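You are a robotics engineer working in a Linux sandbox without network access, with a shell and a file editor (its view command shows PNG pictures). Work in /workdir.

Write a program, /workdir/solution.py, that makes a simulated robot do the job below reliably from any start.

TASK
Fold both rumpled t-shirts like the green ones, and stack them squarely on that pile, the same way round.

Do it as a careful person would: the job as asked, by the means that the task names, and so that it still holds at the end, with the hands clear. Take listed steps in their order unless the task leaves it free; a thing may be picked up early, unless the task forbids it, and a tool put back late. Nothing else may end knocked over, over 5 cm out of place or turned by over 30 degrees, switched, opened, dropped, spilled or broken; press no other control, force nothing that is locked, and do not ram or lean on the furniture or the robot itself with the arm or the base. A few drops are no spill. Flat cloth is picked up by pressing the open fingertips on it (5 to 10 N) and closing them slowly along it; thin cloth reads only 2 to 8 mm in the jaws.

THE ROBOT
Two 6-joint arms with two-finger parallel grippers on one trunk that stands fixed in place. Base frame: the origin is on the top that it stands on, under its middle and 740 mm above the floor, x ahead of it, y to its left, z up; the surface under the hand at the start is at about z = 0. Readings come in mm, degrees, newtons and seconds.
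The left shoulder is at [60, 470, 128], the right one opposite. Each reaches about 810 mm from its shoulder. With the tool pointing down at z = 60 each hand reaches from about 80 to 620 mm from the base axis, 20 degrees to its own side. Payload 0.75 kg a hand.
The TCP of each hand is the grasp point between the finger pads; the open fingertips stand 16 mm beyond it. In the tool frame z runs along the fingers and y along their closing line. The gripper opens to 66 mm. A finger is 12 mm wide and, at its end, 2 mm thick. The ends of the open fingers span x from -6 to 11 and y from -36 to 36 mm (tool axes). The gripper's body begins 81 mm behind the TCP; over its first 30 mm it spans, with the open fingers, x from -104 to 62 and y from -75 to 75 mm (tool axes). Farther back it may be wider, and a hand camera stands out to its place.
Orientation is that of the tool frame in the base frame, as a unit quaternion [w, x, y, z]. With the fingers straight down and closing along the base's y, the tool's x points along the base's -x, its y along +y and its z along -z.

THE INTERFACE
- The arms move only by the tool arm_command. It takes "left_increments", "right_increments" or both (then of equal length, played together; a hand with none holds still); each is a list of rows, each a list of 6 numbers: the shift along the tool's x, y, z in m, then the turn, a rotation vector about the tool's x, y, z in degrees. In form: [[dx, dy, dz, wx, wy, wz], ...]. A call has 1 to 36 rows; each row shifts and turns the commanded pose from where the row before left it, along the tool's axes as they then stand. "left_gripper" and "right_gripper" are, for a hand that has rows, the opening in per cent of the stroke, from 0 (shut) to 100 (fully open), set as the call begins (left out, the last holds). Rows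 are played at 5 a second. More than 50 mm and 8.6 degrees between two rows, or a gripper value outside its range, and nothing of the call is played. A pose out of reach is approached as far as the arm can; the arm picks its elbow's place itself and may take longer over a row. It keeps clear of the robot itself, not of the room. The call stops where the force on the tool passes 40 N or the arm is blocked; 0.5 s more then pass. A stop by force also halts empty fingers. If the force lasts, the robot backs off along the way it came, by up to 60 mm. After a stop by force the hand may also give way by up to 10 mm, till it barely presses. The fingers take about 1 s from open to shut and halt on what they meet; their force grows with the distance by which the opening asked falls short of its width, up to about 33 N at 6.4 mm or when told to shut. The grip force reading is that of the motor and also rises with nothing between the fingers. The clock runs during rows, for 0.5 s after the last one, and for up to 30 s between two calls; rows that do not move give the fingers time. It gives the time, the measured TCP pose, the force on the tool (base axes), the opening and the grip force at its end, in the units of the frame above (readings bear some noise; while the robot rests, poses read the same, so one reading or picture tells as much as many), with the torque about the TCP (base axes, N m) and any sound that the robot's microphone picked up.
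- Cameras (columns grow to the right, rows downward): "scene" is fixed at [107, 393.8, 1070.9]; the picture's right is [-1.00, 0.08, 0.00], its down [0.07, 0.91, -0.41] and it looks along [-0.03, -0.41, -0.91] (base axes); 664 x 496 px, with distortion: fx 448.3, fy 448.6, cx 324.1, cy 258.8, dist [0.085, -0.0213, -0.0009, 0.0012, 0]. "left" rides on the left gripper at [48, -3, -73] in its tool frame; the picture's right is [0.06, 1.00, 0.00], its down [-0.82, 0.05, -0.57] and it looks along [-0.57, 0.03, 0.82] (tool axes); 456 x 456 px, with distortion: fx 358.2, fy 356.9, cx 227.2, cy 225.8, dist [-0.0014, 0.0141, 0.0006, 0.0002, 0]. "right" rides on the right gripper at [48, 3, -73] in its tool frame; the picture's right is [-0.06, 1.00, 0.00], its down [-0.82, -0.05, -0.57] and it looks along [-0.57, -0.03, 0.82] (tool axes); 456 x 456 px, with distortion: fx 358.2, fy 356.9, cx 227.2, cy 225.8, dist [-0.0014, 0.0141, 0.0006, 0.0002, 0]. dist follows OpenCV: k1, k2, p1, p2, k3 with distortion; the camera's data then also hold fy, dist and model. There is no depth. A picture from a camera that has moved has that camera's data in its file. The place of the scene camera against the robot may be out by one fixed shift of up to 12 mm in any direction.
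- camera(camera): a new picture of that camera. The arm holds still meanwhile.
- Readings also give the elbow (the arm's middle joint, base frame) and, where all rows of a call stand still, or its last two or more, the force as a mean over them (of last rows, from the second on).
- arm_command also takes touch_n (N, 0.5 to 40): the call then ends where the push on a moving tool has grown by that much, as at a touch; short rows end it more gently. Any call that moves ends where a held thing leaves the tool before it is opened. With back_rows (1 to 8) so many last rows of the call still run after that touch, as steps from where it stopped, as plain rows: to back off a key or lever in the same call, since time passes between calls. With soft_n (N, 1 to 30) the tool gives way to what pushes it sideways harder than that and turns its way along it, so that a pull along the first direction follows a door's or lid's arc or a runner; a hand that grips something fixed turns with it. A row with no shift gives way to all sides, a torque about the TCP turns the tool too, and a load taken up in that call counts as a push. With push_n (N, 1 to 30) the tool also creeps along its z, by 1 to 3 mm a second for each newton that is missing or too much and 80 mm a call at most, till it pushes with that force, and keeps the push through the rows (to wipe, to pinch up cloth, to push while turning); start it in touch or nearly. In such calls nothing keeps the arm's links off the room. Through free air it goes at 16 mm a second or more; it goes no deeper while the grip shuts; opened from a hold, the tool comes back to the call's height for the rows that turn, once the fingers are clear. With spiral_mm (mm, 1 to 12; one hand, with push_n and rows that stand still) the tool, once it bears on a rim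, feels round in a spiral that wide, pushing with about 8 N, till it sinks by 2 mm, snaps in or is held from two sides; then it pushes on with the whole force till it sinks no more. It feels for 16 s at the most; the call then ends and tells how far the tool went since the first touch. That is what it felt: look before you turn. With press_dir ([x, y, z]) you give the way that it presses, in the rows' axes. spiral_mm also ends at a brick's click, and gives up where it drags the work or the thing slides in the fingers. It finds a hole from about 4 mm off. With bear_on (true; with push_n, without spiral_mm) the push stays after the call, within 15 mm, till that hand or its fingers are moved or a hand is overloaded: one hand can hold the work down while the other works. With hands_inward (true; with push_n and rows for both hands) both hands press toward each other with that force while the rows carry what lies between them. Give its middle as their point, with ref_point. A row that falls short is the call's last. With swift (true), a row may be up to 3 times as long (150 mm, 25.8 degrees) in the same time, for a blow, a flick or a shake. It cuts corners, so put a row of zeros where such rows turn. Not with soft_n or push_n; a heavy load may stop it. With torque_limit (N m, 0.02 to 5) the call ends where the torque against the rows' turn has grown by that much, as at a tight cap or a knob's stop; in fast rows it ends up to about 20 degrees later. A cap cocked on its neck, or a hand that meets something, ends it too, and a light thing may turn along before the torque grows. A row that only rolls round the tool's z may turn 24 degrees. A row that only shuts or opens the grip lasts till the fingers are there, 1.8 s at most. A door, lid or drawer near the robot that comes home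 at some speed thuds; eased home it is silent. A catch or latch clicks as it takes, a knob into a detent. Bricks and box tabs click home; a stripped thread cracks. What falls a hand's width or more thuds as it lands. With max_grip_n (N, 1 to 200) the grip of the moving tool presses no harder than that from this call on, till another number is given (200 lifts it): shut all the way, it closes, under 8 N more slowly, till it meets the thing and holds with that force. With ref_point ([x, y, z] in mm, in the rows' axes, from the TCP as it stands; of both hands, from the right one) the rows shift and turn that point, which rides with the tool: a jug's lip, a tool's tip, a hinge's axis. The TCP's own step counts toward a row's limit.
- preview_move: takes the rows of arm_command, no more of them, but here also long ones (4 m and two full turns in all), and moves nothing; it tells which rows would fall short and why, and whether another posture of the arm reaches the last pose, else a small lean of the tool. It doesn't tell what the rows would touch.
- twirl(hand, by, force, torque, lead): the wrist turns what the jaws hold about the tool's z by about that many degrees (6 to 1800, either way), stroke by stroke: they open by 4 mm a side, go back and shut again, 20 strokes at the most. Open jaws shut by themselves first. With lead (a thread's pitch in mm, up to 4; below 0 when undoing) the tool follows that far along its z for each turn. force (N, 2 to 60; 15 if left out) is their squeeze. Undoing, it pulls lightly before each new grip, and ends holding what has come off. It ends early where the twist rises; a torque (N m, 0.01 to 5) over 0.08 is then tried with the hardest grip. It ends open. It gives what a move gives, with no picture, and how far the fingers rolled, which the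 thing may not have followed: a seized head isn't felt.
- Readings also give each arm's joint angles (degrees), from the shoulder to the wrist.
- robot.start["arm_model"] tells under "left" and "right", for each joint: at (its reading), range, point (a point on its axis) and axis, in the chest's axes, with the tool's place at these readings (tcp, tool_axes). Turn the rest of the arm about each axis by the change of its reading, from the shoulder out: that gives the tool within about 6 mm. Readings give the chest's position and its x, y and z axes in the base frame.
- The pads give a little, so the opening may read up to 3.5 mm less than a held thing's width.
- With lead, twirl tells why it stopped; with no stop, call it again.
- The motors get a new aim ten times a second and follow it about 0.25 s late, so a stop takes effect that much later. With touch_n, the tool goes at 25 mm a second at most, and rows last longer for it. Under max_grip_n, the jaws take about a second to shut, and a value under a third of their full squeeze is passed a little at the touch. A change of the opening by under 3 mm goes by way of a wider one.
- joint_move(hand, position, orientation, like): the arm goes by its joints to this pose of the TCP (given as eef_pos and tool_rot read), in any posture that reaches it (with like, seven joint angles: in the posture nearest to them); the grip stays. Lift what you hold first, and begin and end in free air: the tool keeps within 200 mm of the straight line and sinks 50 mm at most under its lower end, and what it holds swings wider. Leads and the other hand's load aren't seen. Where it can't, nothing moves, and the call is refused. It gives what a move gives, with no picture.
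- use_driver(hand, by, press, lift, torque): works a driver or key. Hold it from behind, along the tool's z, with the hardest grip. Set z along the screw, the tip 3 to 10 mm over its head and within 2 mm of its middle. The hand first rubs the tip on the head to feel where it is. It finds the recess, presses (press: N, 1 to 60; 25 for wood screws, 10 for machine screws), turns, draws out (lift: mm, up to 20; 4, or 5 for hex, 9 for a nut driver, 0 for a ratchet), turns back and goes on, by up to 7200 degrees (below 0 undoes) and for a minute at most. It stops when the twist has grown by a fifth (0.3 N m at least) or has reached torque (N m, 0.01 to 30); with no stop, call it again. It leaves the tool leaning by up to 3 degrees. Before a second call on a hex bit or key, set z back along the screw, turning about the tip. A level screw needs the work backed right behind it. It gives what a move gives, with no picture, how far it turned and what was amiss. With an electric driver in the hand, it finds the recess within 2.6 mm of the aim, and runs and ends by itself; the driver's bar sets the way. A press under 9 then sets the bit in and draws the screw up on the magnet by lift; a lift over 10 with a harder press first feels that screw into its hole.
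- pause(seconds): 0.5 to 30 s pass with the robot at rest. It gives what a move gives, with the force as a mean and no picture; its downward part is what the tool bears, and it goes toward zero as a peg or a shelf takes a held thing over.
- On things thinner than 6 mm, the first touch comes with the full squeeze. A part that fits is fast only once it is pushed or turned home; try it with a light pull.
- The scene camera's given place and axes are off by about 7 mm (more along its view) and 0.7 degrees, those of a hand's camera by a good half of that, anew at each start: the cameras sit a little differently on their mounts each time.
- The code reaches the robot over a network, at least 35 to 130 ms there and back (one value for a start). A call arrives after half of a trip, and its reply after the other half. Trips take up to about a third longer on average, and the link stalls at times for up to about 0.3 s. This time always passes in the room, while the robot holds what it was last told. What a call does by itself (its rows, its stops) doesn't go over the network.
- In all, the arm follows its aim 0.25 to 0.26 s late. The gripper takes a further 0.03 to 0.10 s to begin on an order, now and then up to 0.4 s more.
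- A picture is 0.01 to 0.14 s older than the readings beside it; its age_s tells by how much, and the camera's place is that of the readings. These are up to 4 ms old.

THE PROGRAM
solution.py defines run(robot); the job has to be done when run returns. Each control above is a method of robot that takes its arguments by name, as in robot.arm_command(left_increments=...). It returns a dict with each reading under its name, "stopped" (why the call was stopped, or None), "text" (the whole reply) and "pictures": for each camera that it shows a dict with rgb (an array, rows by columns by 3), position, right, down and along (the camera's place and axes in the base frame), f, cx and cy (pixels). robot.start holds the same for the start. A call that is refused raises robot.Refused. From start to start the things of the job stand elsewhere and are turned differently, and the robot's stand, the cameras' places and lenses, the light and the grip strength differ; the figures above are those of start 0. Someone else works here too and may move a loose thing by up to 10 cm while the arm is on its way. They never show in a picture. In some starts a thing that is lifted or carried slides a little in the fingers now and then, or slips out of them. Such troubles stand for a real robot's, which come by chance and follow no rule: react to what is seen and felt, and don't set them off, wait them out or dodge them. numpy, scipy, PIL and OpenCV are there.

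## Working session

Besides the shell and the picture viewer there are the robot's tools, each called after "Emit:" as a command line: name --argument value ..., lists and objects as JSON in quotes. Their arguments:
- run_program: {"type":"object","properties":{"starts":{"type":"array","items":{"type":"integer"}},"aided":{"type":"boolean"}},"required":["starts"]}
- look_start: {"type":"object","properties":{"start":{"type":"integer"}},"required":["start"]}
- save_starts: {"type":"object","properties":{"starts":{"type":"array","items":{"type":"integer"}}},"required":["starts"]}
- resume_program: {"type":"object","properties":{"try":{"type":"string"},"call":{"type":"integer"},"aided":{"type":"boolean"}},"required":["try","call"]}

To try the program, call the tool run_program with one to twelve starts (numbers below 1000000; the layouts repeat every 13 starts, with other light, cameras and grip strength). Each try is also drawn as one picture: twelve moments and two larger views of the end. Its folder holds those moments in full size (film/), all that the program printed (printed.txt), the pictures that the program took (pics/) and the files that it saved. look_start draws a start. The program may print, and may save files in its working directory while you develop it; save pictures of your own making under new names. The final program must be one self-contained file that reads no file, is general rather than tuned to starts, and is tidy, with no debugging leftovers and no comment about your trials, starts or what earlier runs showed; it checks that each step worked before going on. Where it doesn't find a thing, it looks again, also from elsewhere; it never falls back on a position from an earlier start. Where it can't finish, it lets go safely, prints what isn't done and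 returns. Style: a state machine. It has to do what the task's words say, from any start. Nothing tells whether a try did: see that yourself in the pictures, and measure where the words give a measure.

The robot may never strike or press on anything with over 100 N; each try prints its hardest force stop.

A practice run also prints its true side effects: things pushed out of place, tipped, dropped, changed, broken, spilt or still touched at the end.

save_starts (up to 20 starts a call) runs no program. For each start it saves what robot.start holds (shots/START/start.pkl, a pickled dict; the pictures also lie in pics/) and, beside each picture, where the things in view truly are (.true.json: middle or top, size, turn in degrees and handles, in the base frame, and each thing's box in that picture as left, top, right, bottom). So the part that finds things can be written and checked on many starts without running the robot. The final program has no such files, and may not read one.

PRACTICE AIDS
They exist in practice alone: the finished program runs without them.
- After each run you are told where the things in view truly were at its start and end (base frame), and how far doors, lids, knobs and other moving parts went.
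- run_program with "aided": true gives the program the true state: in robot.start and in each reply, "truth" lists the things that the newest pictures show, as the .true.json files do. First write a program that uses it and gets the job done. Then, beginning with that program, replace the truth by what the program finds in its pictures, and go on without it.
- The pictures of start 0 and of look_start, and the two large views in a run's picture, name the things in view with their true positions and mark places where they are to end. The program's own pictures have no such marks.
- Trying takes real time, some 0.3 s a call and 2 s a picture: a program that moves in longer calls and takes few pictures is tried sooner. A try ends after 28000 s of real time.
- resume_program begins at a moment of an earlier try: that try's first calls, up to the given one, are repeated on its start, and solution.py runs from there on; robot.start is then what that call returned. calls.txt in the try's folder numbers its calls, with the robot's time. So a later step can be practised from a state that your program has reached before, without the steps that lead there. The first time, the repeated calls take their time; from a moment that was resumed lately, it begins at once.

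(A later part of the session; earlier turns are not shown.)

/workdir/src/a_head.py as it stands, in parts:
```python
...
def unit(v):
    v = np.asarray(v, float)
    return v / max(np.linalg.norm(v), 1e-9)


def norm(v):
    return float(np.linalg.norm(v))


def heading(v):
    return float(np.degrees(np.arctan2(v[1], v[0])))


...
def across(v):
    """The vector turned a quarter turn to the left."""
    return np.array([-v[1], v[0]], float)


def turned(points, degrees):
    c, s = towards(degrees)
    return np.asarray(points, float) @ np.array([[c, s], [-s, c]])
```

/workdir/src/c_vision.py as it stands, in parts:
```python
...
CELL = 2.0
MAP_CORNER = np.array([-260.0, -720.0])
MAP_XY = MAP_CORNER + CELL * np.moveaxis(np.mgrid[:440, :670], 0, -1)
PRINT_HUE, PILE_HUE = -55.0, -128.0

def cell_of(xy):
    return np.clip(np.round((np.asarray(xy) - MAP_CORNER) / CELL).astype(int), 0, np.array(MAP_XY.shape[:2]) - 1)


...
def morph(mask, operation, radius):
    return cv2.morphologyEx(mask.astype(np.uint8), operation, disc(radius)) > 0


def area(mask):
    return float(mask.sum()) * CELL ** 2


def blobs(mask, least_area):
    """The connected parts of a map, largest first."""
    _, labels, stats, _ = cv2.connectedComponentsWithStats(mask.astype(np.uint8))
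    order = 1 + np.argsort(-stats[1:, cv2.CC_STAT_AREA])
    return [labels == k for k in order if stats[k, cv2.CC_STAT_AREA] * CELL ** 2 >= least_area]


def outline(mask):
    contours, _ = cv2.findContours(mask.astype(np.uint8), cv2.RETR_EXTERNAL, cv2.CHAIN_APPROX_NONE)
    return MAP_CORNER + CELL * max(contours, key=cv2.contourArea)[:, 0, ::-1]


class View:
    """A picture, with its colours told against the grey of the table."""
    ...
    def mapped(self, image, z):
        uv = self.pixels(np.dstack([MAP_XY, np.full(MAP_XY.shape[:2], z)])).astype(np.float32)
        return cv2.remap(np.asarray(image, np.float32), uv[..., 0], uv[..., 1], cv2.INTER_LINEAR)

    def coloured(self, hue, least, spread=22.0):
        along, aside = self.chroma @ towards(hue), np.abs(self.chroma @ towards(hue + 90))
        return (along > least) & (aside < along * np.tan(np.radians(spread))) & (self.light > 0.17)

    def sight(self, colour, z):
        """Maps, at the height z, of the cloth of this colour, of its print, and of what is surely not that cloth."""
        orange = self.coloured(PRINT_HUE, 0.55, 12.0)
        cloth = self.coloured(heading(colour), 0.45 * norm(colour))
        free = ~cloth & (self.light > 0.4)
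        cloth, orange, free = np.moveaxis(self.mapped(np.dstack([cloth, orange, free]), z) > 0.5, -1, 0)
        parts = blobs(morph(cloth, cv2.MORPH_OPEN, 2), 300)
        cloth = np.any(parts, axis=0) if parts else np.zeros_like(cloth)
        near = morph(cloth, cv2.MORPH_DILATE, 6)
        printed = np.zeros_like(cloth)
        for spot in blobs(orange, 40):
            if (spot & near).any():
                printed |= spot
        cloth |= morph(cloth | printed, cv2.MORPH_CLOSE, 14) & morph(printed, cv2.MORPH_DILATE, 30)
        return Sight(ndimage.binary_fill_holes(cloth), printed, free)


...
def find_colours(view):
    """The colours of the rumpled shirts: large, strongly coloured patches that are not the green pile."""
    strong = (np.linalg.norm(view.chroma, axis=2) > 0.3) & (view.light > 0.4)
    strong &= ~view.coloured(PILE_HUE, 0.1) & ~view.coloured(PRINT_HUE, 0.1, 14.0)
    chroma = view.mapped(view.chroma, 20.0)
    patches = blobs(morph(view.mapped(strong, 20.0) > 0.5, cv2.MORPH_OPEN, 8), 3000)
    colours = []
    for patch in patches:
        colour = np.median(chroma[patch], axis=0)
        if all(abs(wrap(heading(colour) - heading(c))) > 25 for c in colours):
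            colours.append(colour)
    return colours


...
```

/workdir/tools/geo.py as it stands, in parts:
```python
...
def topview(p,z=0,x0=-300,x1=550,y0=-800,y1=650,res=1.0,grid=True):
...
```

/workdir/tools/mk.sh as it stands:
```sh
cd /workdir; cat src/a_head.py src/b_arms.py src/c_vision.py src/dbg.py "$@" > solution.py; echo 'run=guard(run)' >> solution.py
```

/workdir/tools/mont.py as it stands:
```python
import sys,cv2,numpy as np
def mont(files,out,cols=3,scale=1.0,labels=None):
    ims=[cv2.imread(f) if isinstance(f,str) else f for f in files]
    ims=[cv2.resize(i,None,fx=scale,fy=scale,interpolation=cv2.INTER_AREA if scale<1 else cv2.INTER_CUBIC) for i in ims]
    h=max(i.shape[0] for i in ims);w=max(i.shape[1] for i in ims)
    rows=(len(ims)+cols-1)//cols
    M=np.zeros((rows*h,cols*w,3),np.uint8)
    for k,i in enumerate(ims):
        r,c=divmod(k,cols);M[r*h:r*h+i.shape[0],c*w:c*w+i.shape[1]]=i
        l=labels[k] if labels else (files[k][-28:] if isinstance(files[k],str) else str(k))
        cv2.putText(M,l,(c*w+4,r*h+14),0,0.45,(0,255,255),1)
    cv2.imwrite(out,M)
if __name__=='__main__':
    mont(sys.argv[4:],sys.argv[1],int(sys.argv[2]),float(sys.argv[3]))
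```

View /workdir/pics/m2.png

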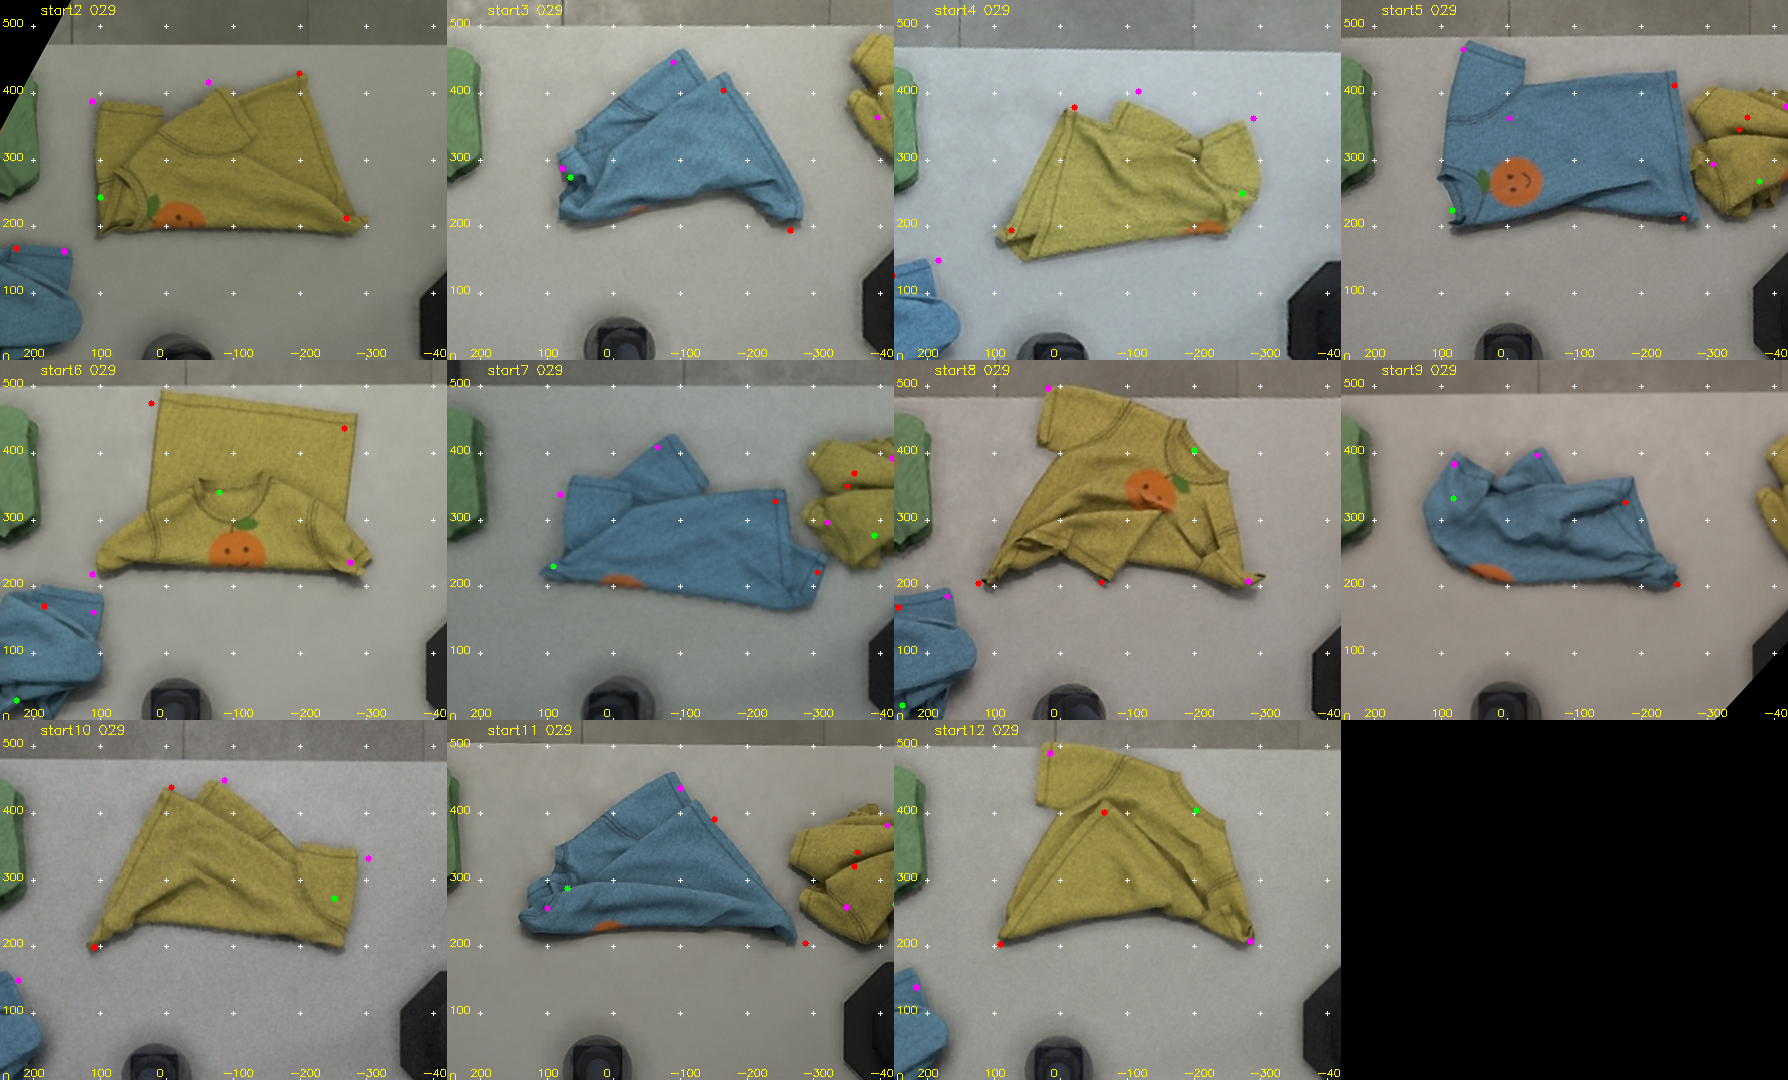

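View /workdir/pics/m1.png

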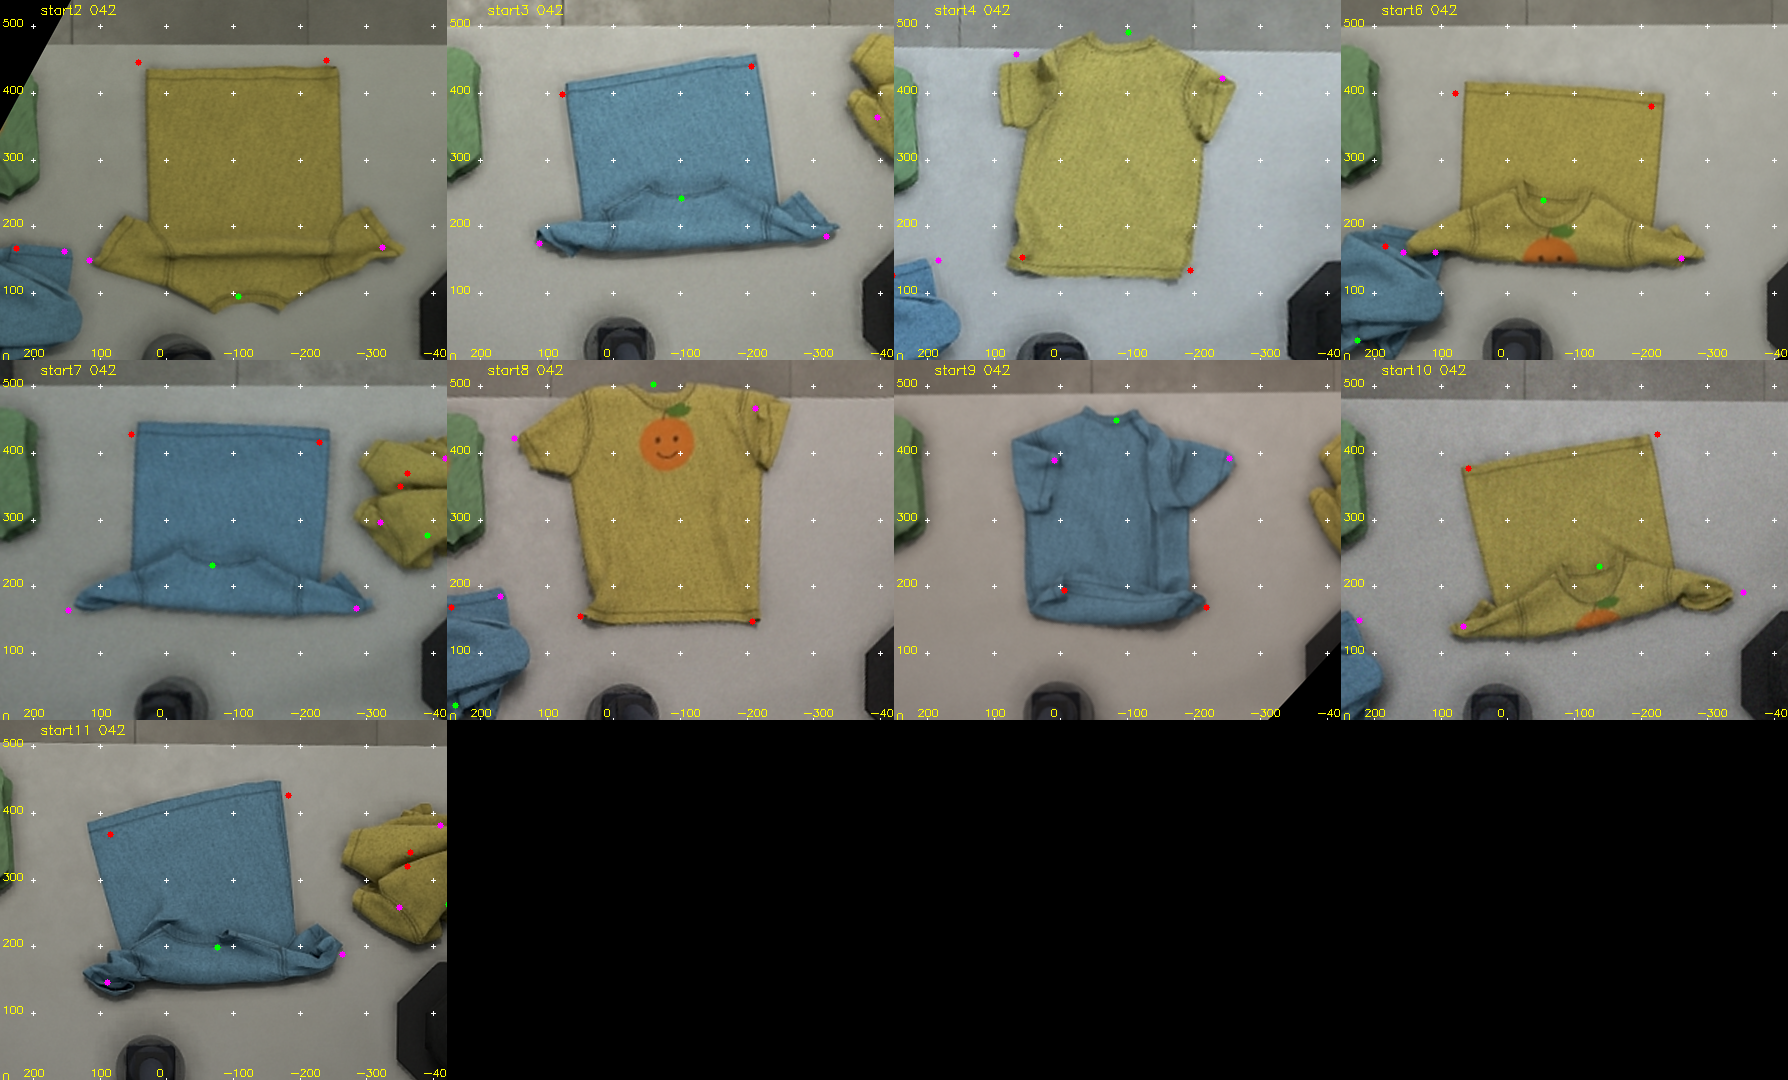

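```bash
cd /workdir && cat > src/d_shape.py <<'EOF'


# ---------------------------------------------------------------- the shape of a t-shirt
# The pattern has x from the hem to the neck and y to the side, in mm.

HEM, ARMPIT, CUFF_LOW, CUFF_TOP = (0, 144), (232, 144), (226, 188), (306, 230)
SHOULDER, NECK, NAPE, CHEST = (349, 126), (385, 50), (373, 0), (268, 0)
PRINT_RADIUS = 40.0
HALF_PATTERN = np.array([HEM, ARMPIT, CUFF_LOW, CUFF_TOP, SHOULDER, NECK], float)
PATTERN = np.vstack([HALF_PATTERN, NAPE, HALF_PATTERN[::-1] * [1, -1]])
COARSE = 3


def both_sides(point):
    return np.array([point, point], float) * [[1, 1], [1, -1]]


def evenly(polygon, step):
    closed = np.vstack([polygon, polygon[:1]])
    along = np.r_[0, np.cumsum(np.linalg.norm(np.diff(closed, axis=0), axis=1))]
    at = np.linspace(0, along[-1], int(along[-1] / step), endpoint=False)
    return np.c_[np.interp(at, along, closed[:, 0]), np.interp(at, along, closed[:, 1])]


def filled(polygons, shape=MAP_XY.shape[:2], corner=MAP_CORNER, cell=CELL):
    mask = np.zeros(shape, np.uint8)
    for polygon in polygons:
        cv2.fillPoly(mask, [np.round((polygon - corner)[:, ::-1] / cell * 16).astype(np.int32)], 1, shift=4)
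    return mask > 0


class Lie:
    """How a shirt lies: the pattern, doubled over along one line, which may miss it.

    The values are the line's middle and heading on the table, the same in the
    pattern, and how much of its depth the cloth on either side of the line keeps.
    """

    RIM = evenly(PATTERN, 12.0)

    def __init__(self, values):
        self.values = np.array(values, float)
        self.score = 0.0

    def from_line(self, points):
        return turned(np.asarray(points) - self.values[3:5], -self.values[5])

    def on_table(self, local):
        depth = np.abs(local[..., 1]) * np.where(local[..., 1] > 0, *self.values[6:8])
        return self.values[:2] + turned(np.stack([local[..., 0], depth], axis=-1), self.values[2])

    def place(self, points):
        return self.on_table(self.from_line(points))

    def parts(self):
        local = self.from_line(self.RIM)
        return [self.on_table(local[side]) for side in (local[:, 1] > 0, local[:, 1] <= 0) if side.sum() > 2]


def find_lies(sight):
    """The ways of lying that explain the outline and the print best, the best first."""
    line = outline(sight.cloth)
    low, high = cell_of(line.min(axis=0) - 160), cell_of(line.max(axis=0) + 160)
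    window = (slice(low[0], high[0], COARSE), slice(low[1], high[1], COARSE))
    cloth = sight.cloth[window]
    outside = ndimage.distance_transform_edt(~cloth) * COARSE * CELL
    gain = np.where(cloth, 1.0, -np.minimum(0.5 + outside / 30, 2) * np.where(sight.free[window], 1, 0.3)) / cloth.sum()
    printed = MAP_XY[sight.printed][::8]

    def score(values):
        lie = Lie(values)
        total = gain[filled(lie.parts(), cloth.shape, MAP_XY[low[0], low[1]], COARSE * CELL)].sum()
        if len(printed):
            beyond = np.linalg.norm(printed - lie.place(CHEST), axis=1) - PRINT_RADIUS
            total -= min(0.2, np.mean(np.maximum(beyond, 0) ** 2) / 150.0 ** 2)
        return total - 0.5 * np.sum((lie.values[6:8] - 0.95) ** 2) - 2 * np.sum(np.maximum(lie.values[6:8] - 1, 0))

    hull = cv2.approxPolyDP(cv2.convexHull(line.astype(np.float32)), 14, True)[:, 0]
    guesses = []
    for a, b in zip(hull, np.roll(hull, -1, axis=0)):
        if norm(b - a) > 190:
            for angle in range(-90, 91, 10):
                local = turned(Lie.RIM, -angle)
                for level in np.arange(local[:, 1].min() + 3, local[:, 1].max() + 10, 20.0):
                    cut = local[np.abs(local[:, 1] - level) < 16, 0]
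                    if abs(np.ptp(cut) - norm(b - a) - 20) < 110:
                        middle = turned([(cut.min() + cut.max()) / 2, level], angle)
                        guesses.append([*((a + b) / 2 + 5 * across(unit(b - a))), heading(b - a), *middle, angle, 0.95, 0.95])
    lies = []
    steps = np.diag([12, 12, 4, 12, 12, 5, 0.06, 0.06])
    for values in sorted(guesses, key=score, reverse=True)[:14]:
        lie = Lie(values)
        lie.score = score(values)
        for scale in (1, 1, 1, 0.5, 0.5, 0.5, 0.25, 0.25):
            for step in np.vstack([steps, -steps]) * scale:
                trial = score(lie.values + step)
                if trial > lie.score:
                    lie.values, lie.score = lie.values + step, trial
        lies.append(lie)
    return sorted(lies, key=lambda lie: -lie.score)
EOF
cat > tools/lib.py <<'EOF'
import sys,glob,pickle,time,os
sys.path.insert(0,'/workdir/tools')
from geo import *
from mont import mont
for f in ['a_head','b_arms','c_vision','d_shape']: exec(open(f'/workdir/src/{f}.py').read())
class Canvas:
    def __init__(s,p,res=1.5,x0=0,x1=540,y0=-420,y1=250,z=4):
        s.im=topview(p,z,x0,x1,y0,y1,res);s.a=(res,x1,y1)
    def px(s,q):
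        res,x1,y1=s.a;q=np.asarray(q,float);return np.round(np.stack([(y1-q[...,1])/res,(x1-q[...,0])/res],-1)).astype(np.int32)
    def poly(s,q,c,closed=True): cv2.polylines(s.im,[s.px(q)],closed,c,1,cv2.LINE_AA)
    def dot(s,q,c,r=3,t=-1): cv2.circle(s.im,tuple(int(v) for v in s.px(q[:2])),r,c,t)
def rundirs(run): return sorted(glob.glob(f'/workdir/runs/{run}_*'),key=lambda d:int(d.split('start')[-1].split('_')[0]))
EOF
cat > /tmp/t1.py <<'EOF'
exec(open('/workdir/tools/lib.py').read())
ims=[];lab=[]
for idx in (4,6):
  for d in rundirs('007'):
    st=int(d.split('start')[-1]);fs=sorted(glob.glob(d+'/rec/*scene.pkl'))
    if len(fs)<=idx: continue
    cs=find_colours(View(pickle.load(open(fs[0],'rb'))['pictures']['scene']))
    col=max(cs,key=lambda c:c[1]*(1 if st%2 else -1))
    r=pickle.load(open(fs[idx],'rb'));p=r['pictures']['scene'];sg=View(p).sight(col,4)
    t=time.time();L=find_lies(sg);t=time.time()-t
    c=Canvas(p,2.0,60,540,-380,220)
    for q,k in zip(L[0].parts(),[(255,255,255),(0,0,0)]): c.poly(q,k)
    for q in L[0].place(both_sides(HEM)): c.dot(q,(0,0,255),6,1)
    T=[x for x in r['truth'] if x['name'].startswith('blue' if st%2 else 'yellow')][0]
    for q in T['own_corners'][:2]: c.dot(q,(0,0,255))
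    ims.append(c.im);lab.append(f'   {st} {L[0].score:.2f} {t:.1f}s a={area(sg.cloth)/1000:.0f}')
mont(ims,'/workdir/pics/m1.png',6,1,lab)
EOF
python3 /tmp/t1.py
```

```text
(no output)
```

View /workdir/pics/m1.png

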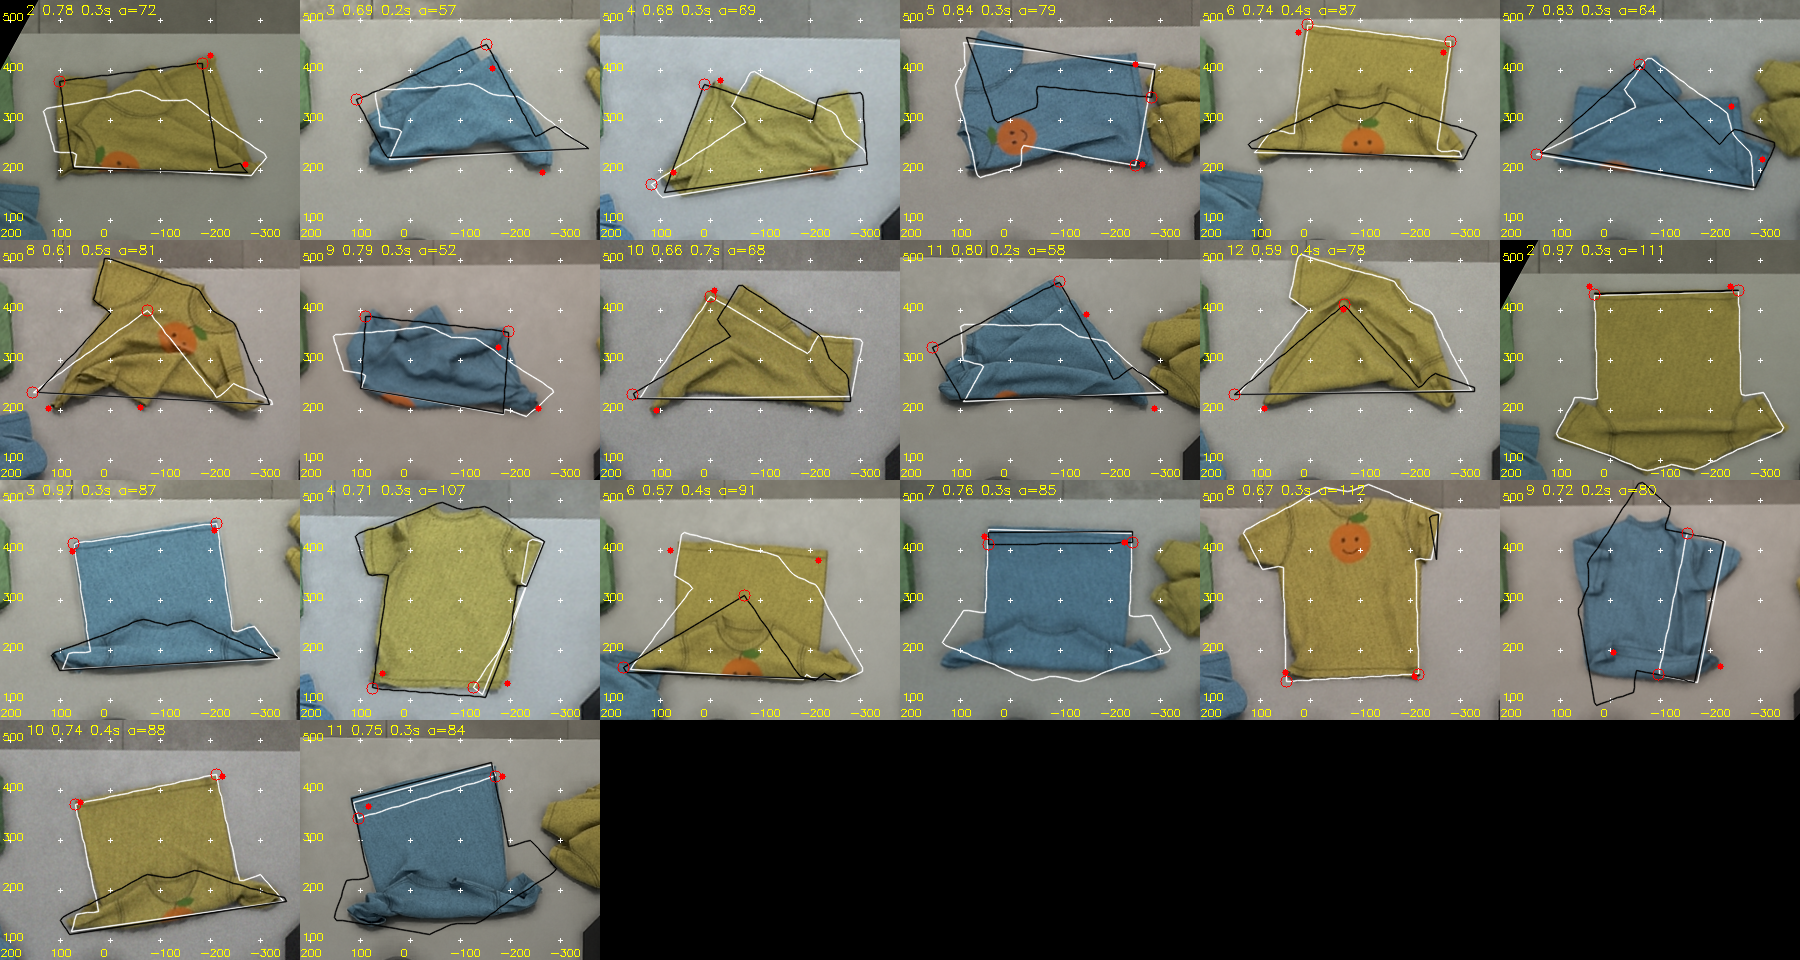

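```bash
cd /workdir && sed -i 's/sg=View(p).sight(col,4)/sg=View(p).sight(col,4);m=blobs(sg.cloth,0)[0];print(st,area(sg.printed\&m),area(sg.printed\&~m),area(sg.cloth\&~m),end=" | ");sg=Sight(m,sg.printed\&m,sg.free)/' /tmp/t1.py && python3 /tmp/t1.py
```

```text
2 2440.0 0.0 0.0 | 3 0.0 0.0 0.0 | 4 988.0 5056.0 6396.0 | 5 0.0 0.0 0.0 | 6 3856.0 5268.0 6844.0 | 7 0.0 0.0 0.0 | 8 3900.0 5016.0 6600.0 | 9 0.0 0.0 0.0 | 10 0.0 4984.0 6424.0 | 11 0.0 0.0 0.0 | 12 0.0 5092.0 6308.0 | 2 0.0 0.0 0.0 | 3 0.0 0.0 0.0 | 4 0.0 5056.0 6436.0 | 6 2388.0 5276.0 6852.0 | 7 0.0 0.0 0.0 | 8 5140.0 5024.0 6608.0 | 9 0.0 0.0 0.0 | 10 1192.0 4940.0 6412.0 | 11 0.0 0.0 0.0 | 
```

View /workdir/pics/m1.png

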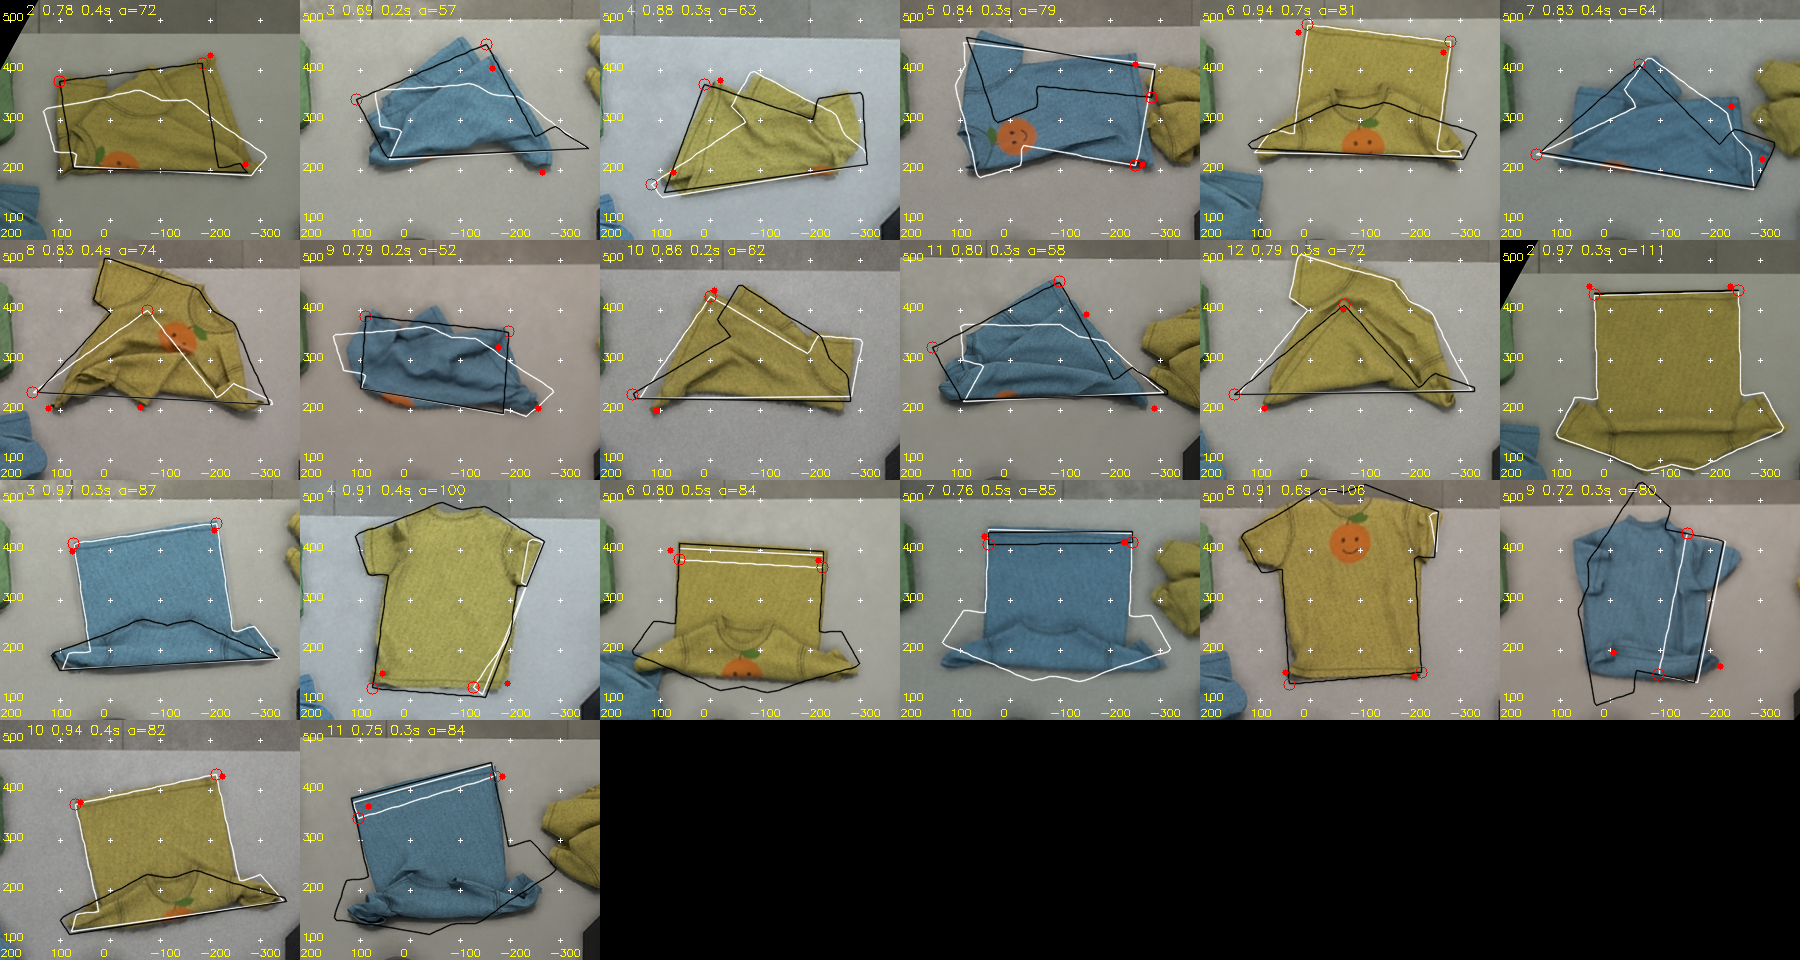

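```bash
cd /workdir && cat > /tmp/t2.py <<'EOF'
exec(open('/workdir/tools/lib.py').read())
for st,idx,q in [(5,4,(255,0)),(9,4,(220,10)),(7,4,(208,-10)),(8,4,(345,-120)),(8,6,(430,-70)),(6,4,(270,-100)),(2,4,(222,-30)),(4,4,(198,-220))]:
    fs=sorted(glob.glob(f'/workdir/runs/007_start{st}/rec/*scene.pkl'))
    v=View(pickle.load(open(fs[idx],'rb'))['pictures']['scene']);ch=v.mapped(v.chroma,4);cs=find_colours(v)
    m=np.linalg.norm(MAP_XY-q,axis=2)<7;c=np.median(ch[m],axis=0)
    print(st,round(heading(c)),round(norm(c),2),[(round(heading(c)),round(norm(c),2)) for c in cs])
EOF
python3 /tmp/t2.py
```

```text
5 -43 0.72 [(150, 0.38), (-82, 0.6)]
9 -45 0.75 [(149, 0.38), (-81, 0.6)]
7 -44 0.74 [(151, 0.37), (-80, 0.62)]
8 -53 0.83 [(-81, 0.61), (149, 0.39)]
8 -58 1.0 [(-82, 0.61), (149, 0.39)]
6 -58 1.02 [(-82, 0.62), (150, 0.38)]
2 -58 1.04 [(-81, 0.62), (150, 0.39)]
4 -55 1.0 [(-79, 0.65), (153, 0.34)]
```

```bash
cd /workdir && python3 - <<'EOF'
import re
s=open('src/c_vision.py').read()
s=s.replace("PRINT_HUE, PILE_HUE = -55.0, -128.0","PRINT_HUE, PILE_HUE = -49.0, -128.0").replace("self.coloured(PRINT_HUE, 0.55, 12.0)","self.coloured(PRINT_HUE, 0.5, 15.0)").replace("view.coloured(PRINT_HUE, 0.1, 14.0)","view.coloured(PRINT_HUE, 0.1, 19.0)")
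s=s.replace("blobs(morph(cloth, cv2.MORPH_OPEN, 2), 300)","blobs(morph(cloth, cv2.MORPH_OPEN, 2), 300)\n        parts = [part for part in parts if morph(part, cv2.MORPH_ERODE, 6).any()]")
open('src/c_vision.py','w').write(s)
s=open('src/d_shape.py').read()
a=s.index('class Lie')
s=s[:a]+'''class Lie:
    """How a shirt lies: the pattern, doubled over along one line.

    The values are the line's middle and heading on the table, the same in the pattern,
    and the share of its extent that the cloth keeps on either side of the line and along it.
    """

    RIM = evenly(PATTERN, 12.0)

    def __init__(self, values, score=0.0):
        self.values, self.score = np.array(values, float), score

    def from_line(self, points):
        return turned(np.asarray(points) - self.values[3:5], -self.values[5])

    def on_table(self, local):
        depth = np.abs(local[..., 1]) * np.where(local[..., 1] > 0, *self.values[6:8])
        kept = 1 - (1 - self.values[8]) * np.exp(-depth / 200)
        return self.values[:2] + turned(np.stack([local[..., 0] * kept, depth], axis=-1), self.values[2])

    def place(self, points):
        return self.on_table(self.from_line(points))

    def parts(self):
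        local = self.from_line(self.RIM)
        return [self.on_table(local[side]) for side in (local[:, 1] > 0, local[:, 1] <= 0) if side.sum() > 2]


def climb(score, values, steps):
    """Raises the score by changing one value at a time."""
    best = score(values)
    for scale in (1.0, 0.5, 0.25):
        for _ in range(6):
            before = best
            for step in np.vstack([np.diag(steps), -np.diag(steps)]) * scale:
                trial = score(values + step)
                if trial > best:
                    values, best = values + step, trial
            if best < before + 0.001:
                break
    return values, best


def find_lies(sight):
    """The ways of lying that explain the outline and the print best, the best first."""
    line = outline(sight.cloth)
    low, high = cell_of(line.min(axis=0) - 160), cell_of(line.max(axis=0) + 160)
    window = (slice(low[0], high[0], COARSE), slice(low[1], high[1], COARSE))
    cloth = sight.cloth[window]
    # Tips of cloth and notches between them tell the most.
    share = ndimage.gaussian_filter(cloth.astype(float), 25 / (COARSE * CELL))
    gain = np.where(cloth, 1 + 12 * (1 - share) ** 3, -(0.8 + 12 * share ** 3) * np.where(sight.free[window], 1, 0.3))
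    gain /= gain[cloth].sum()
    printed = MAP_XY[sight.printed][::8]
    usual = np.array([0.93, 0.93, 0.88])

    def score(values):
        lie = Lie(values)
        total = gain[filled(lie.parts(), cloth.shape, MAP_XY[low[0], low[1]], COARSE * CELL)].sum()
        if len(printed):
            beyond = np.linalg.norm(printed - lie.place(CHEST), axis=1) - PRINT_RADIUS
            total -= min(0.2, np.mean(np.maximum(beyond, 0) ** 2) / 110.0 ** 2)
        return total - 0.5 * np.sum((values[6:] - usual) ** 2) - 2 * np.sum(np.maximum(values[6:] - 1, 0))

    hull = cv2.approxPolyDP(cv2.convexHull(line.astype(np.float32)), 20, True)[:, 0]
    guesses = []
    for a, b in zip(hull, np.roll(hull, -1, axis=0)):
        for angle in range(-90, 91, 10) if norm(b - a) > 270 else ():
            local = turned(Lie.RIM, -angle)
            options = []
            for level in np.arange(local[:, 1].min() + 3, local[:, 1].max() + 10, 20.0):
                cut = local[np.abs(local[:, 1] - level) < 16, 0]
                middle = turned([(cut.min() + cut.max()) / 2, level], angle)
                options.append(np.r_[(a + b) / 2, heading(b - a), middle, angle, usual])
            guesses.append(max(options, key=score))
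    steps = [14, 14, 4, 14, 14, 5, 0.07, 0.07, 0.05]
    lies = [Lie(*climb(score, values, steps)) for values in sorted(guesses, key=score, reverse=True)[:24]]
    return sorted(lies, key=lambda lie: -lie.score)
'''
open('src/d_shape.py','w').write(s)
EOF
sed -i 's/print(st,area(sg.printed&m),area(sg.printed&~m),area(sg.cloth&~m),end=" | ")/print(st,area(sg.printed\&m),area(sg.cloth\&~m),end=" | ")/' /tmp/t1.py; python3 /tmp/t1.py
```

```text
2 2356.0 0.0 | 3 0.0 0.0 | 4 864.0 6396.0 | 5 3864.0 0.0 | 6 3676.0 0.0 | 7 0.0 0.0 | 8 3496.0 0.0 | 9 780.0 0.0 | 10 0.0 6424.0 | 11 320.0 0.0 | 12 0.0 0.0 | 2 0.0 0.0 | 3 0.0 0.0 | 4 0.0 6436.0 | 6 2272.0 0.0 | 7 0.0 0.0 | 8 4744.0 0.0 | 9 0.0 0.0 | Traceback (most recent call last):
  File "/tmp/t1.py", line 12, in <module>
    for q,k in zip(L[0].parts(),[(255,255,255),(0,0,0)]): c.poly(q,k)
                   ~^^^
IndexError: list index out of range
```

View /workdir/pics/m1.png

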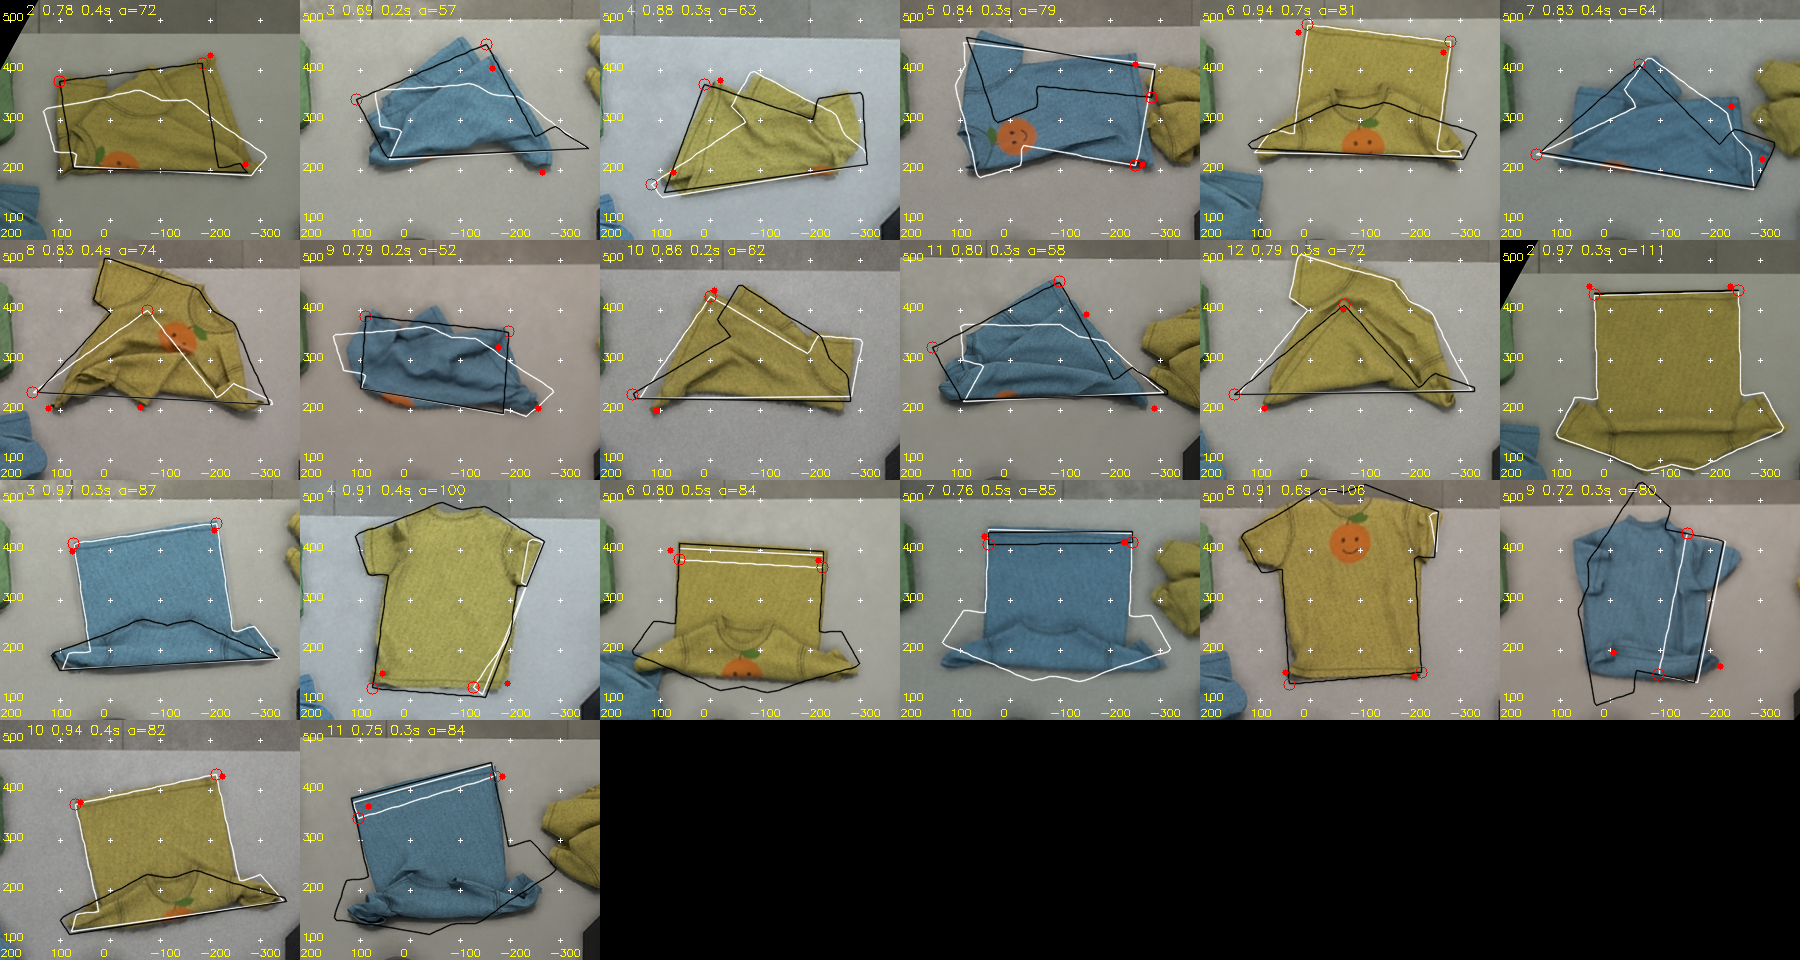

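```bash
cd /workdir && python3 - <<'EOF'
s=open('src/d_shape.py').read()
s=s.replace("""    for a, b in zip(hull, np.roll(hull, -1, axis=0)):
        for angle in range(-90, 91, 10) if norm(b - a) > 270 else ():""","""    for a, b in sorted(zip(hull, np.roll(hull, -1, axis=0)), key=lambda edge: -norm(edge[1] - edge[0]))[:2]:
        for angle in range(0, 181, 10):""")
open('src/d_shape.py','w').write(s)
EOF
python3 /tmp/t1.py >/dev/null
```

```text
(no output)
```

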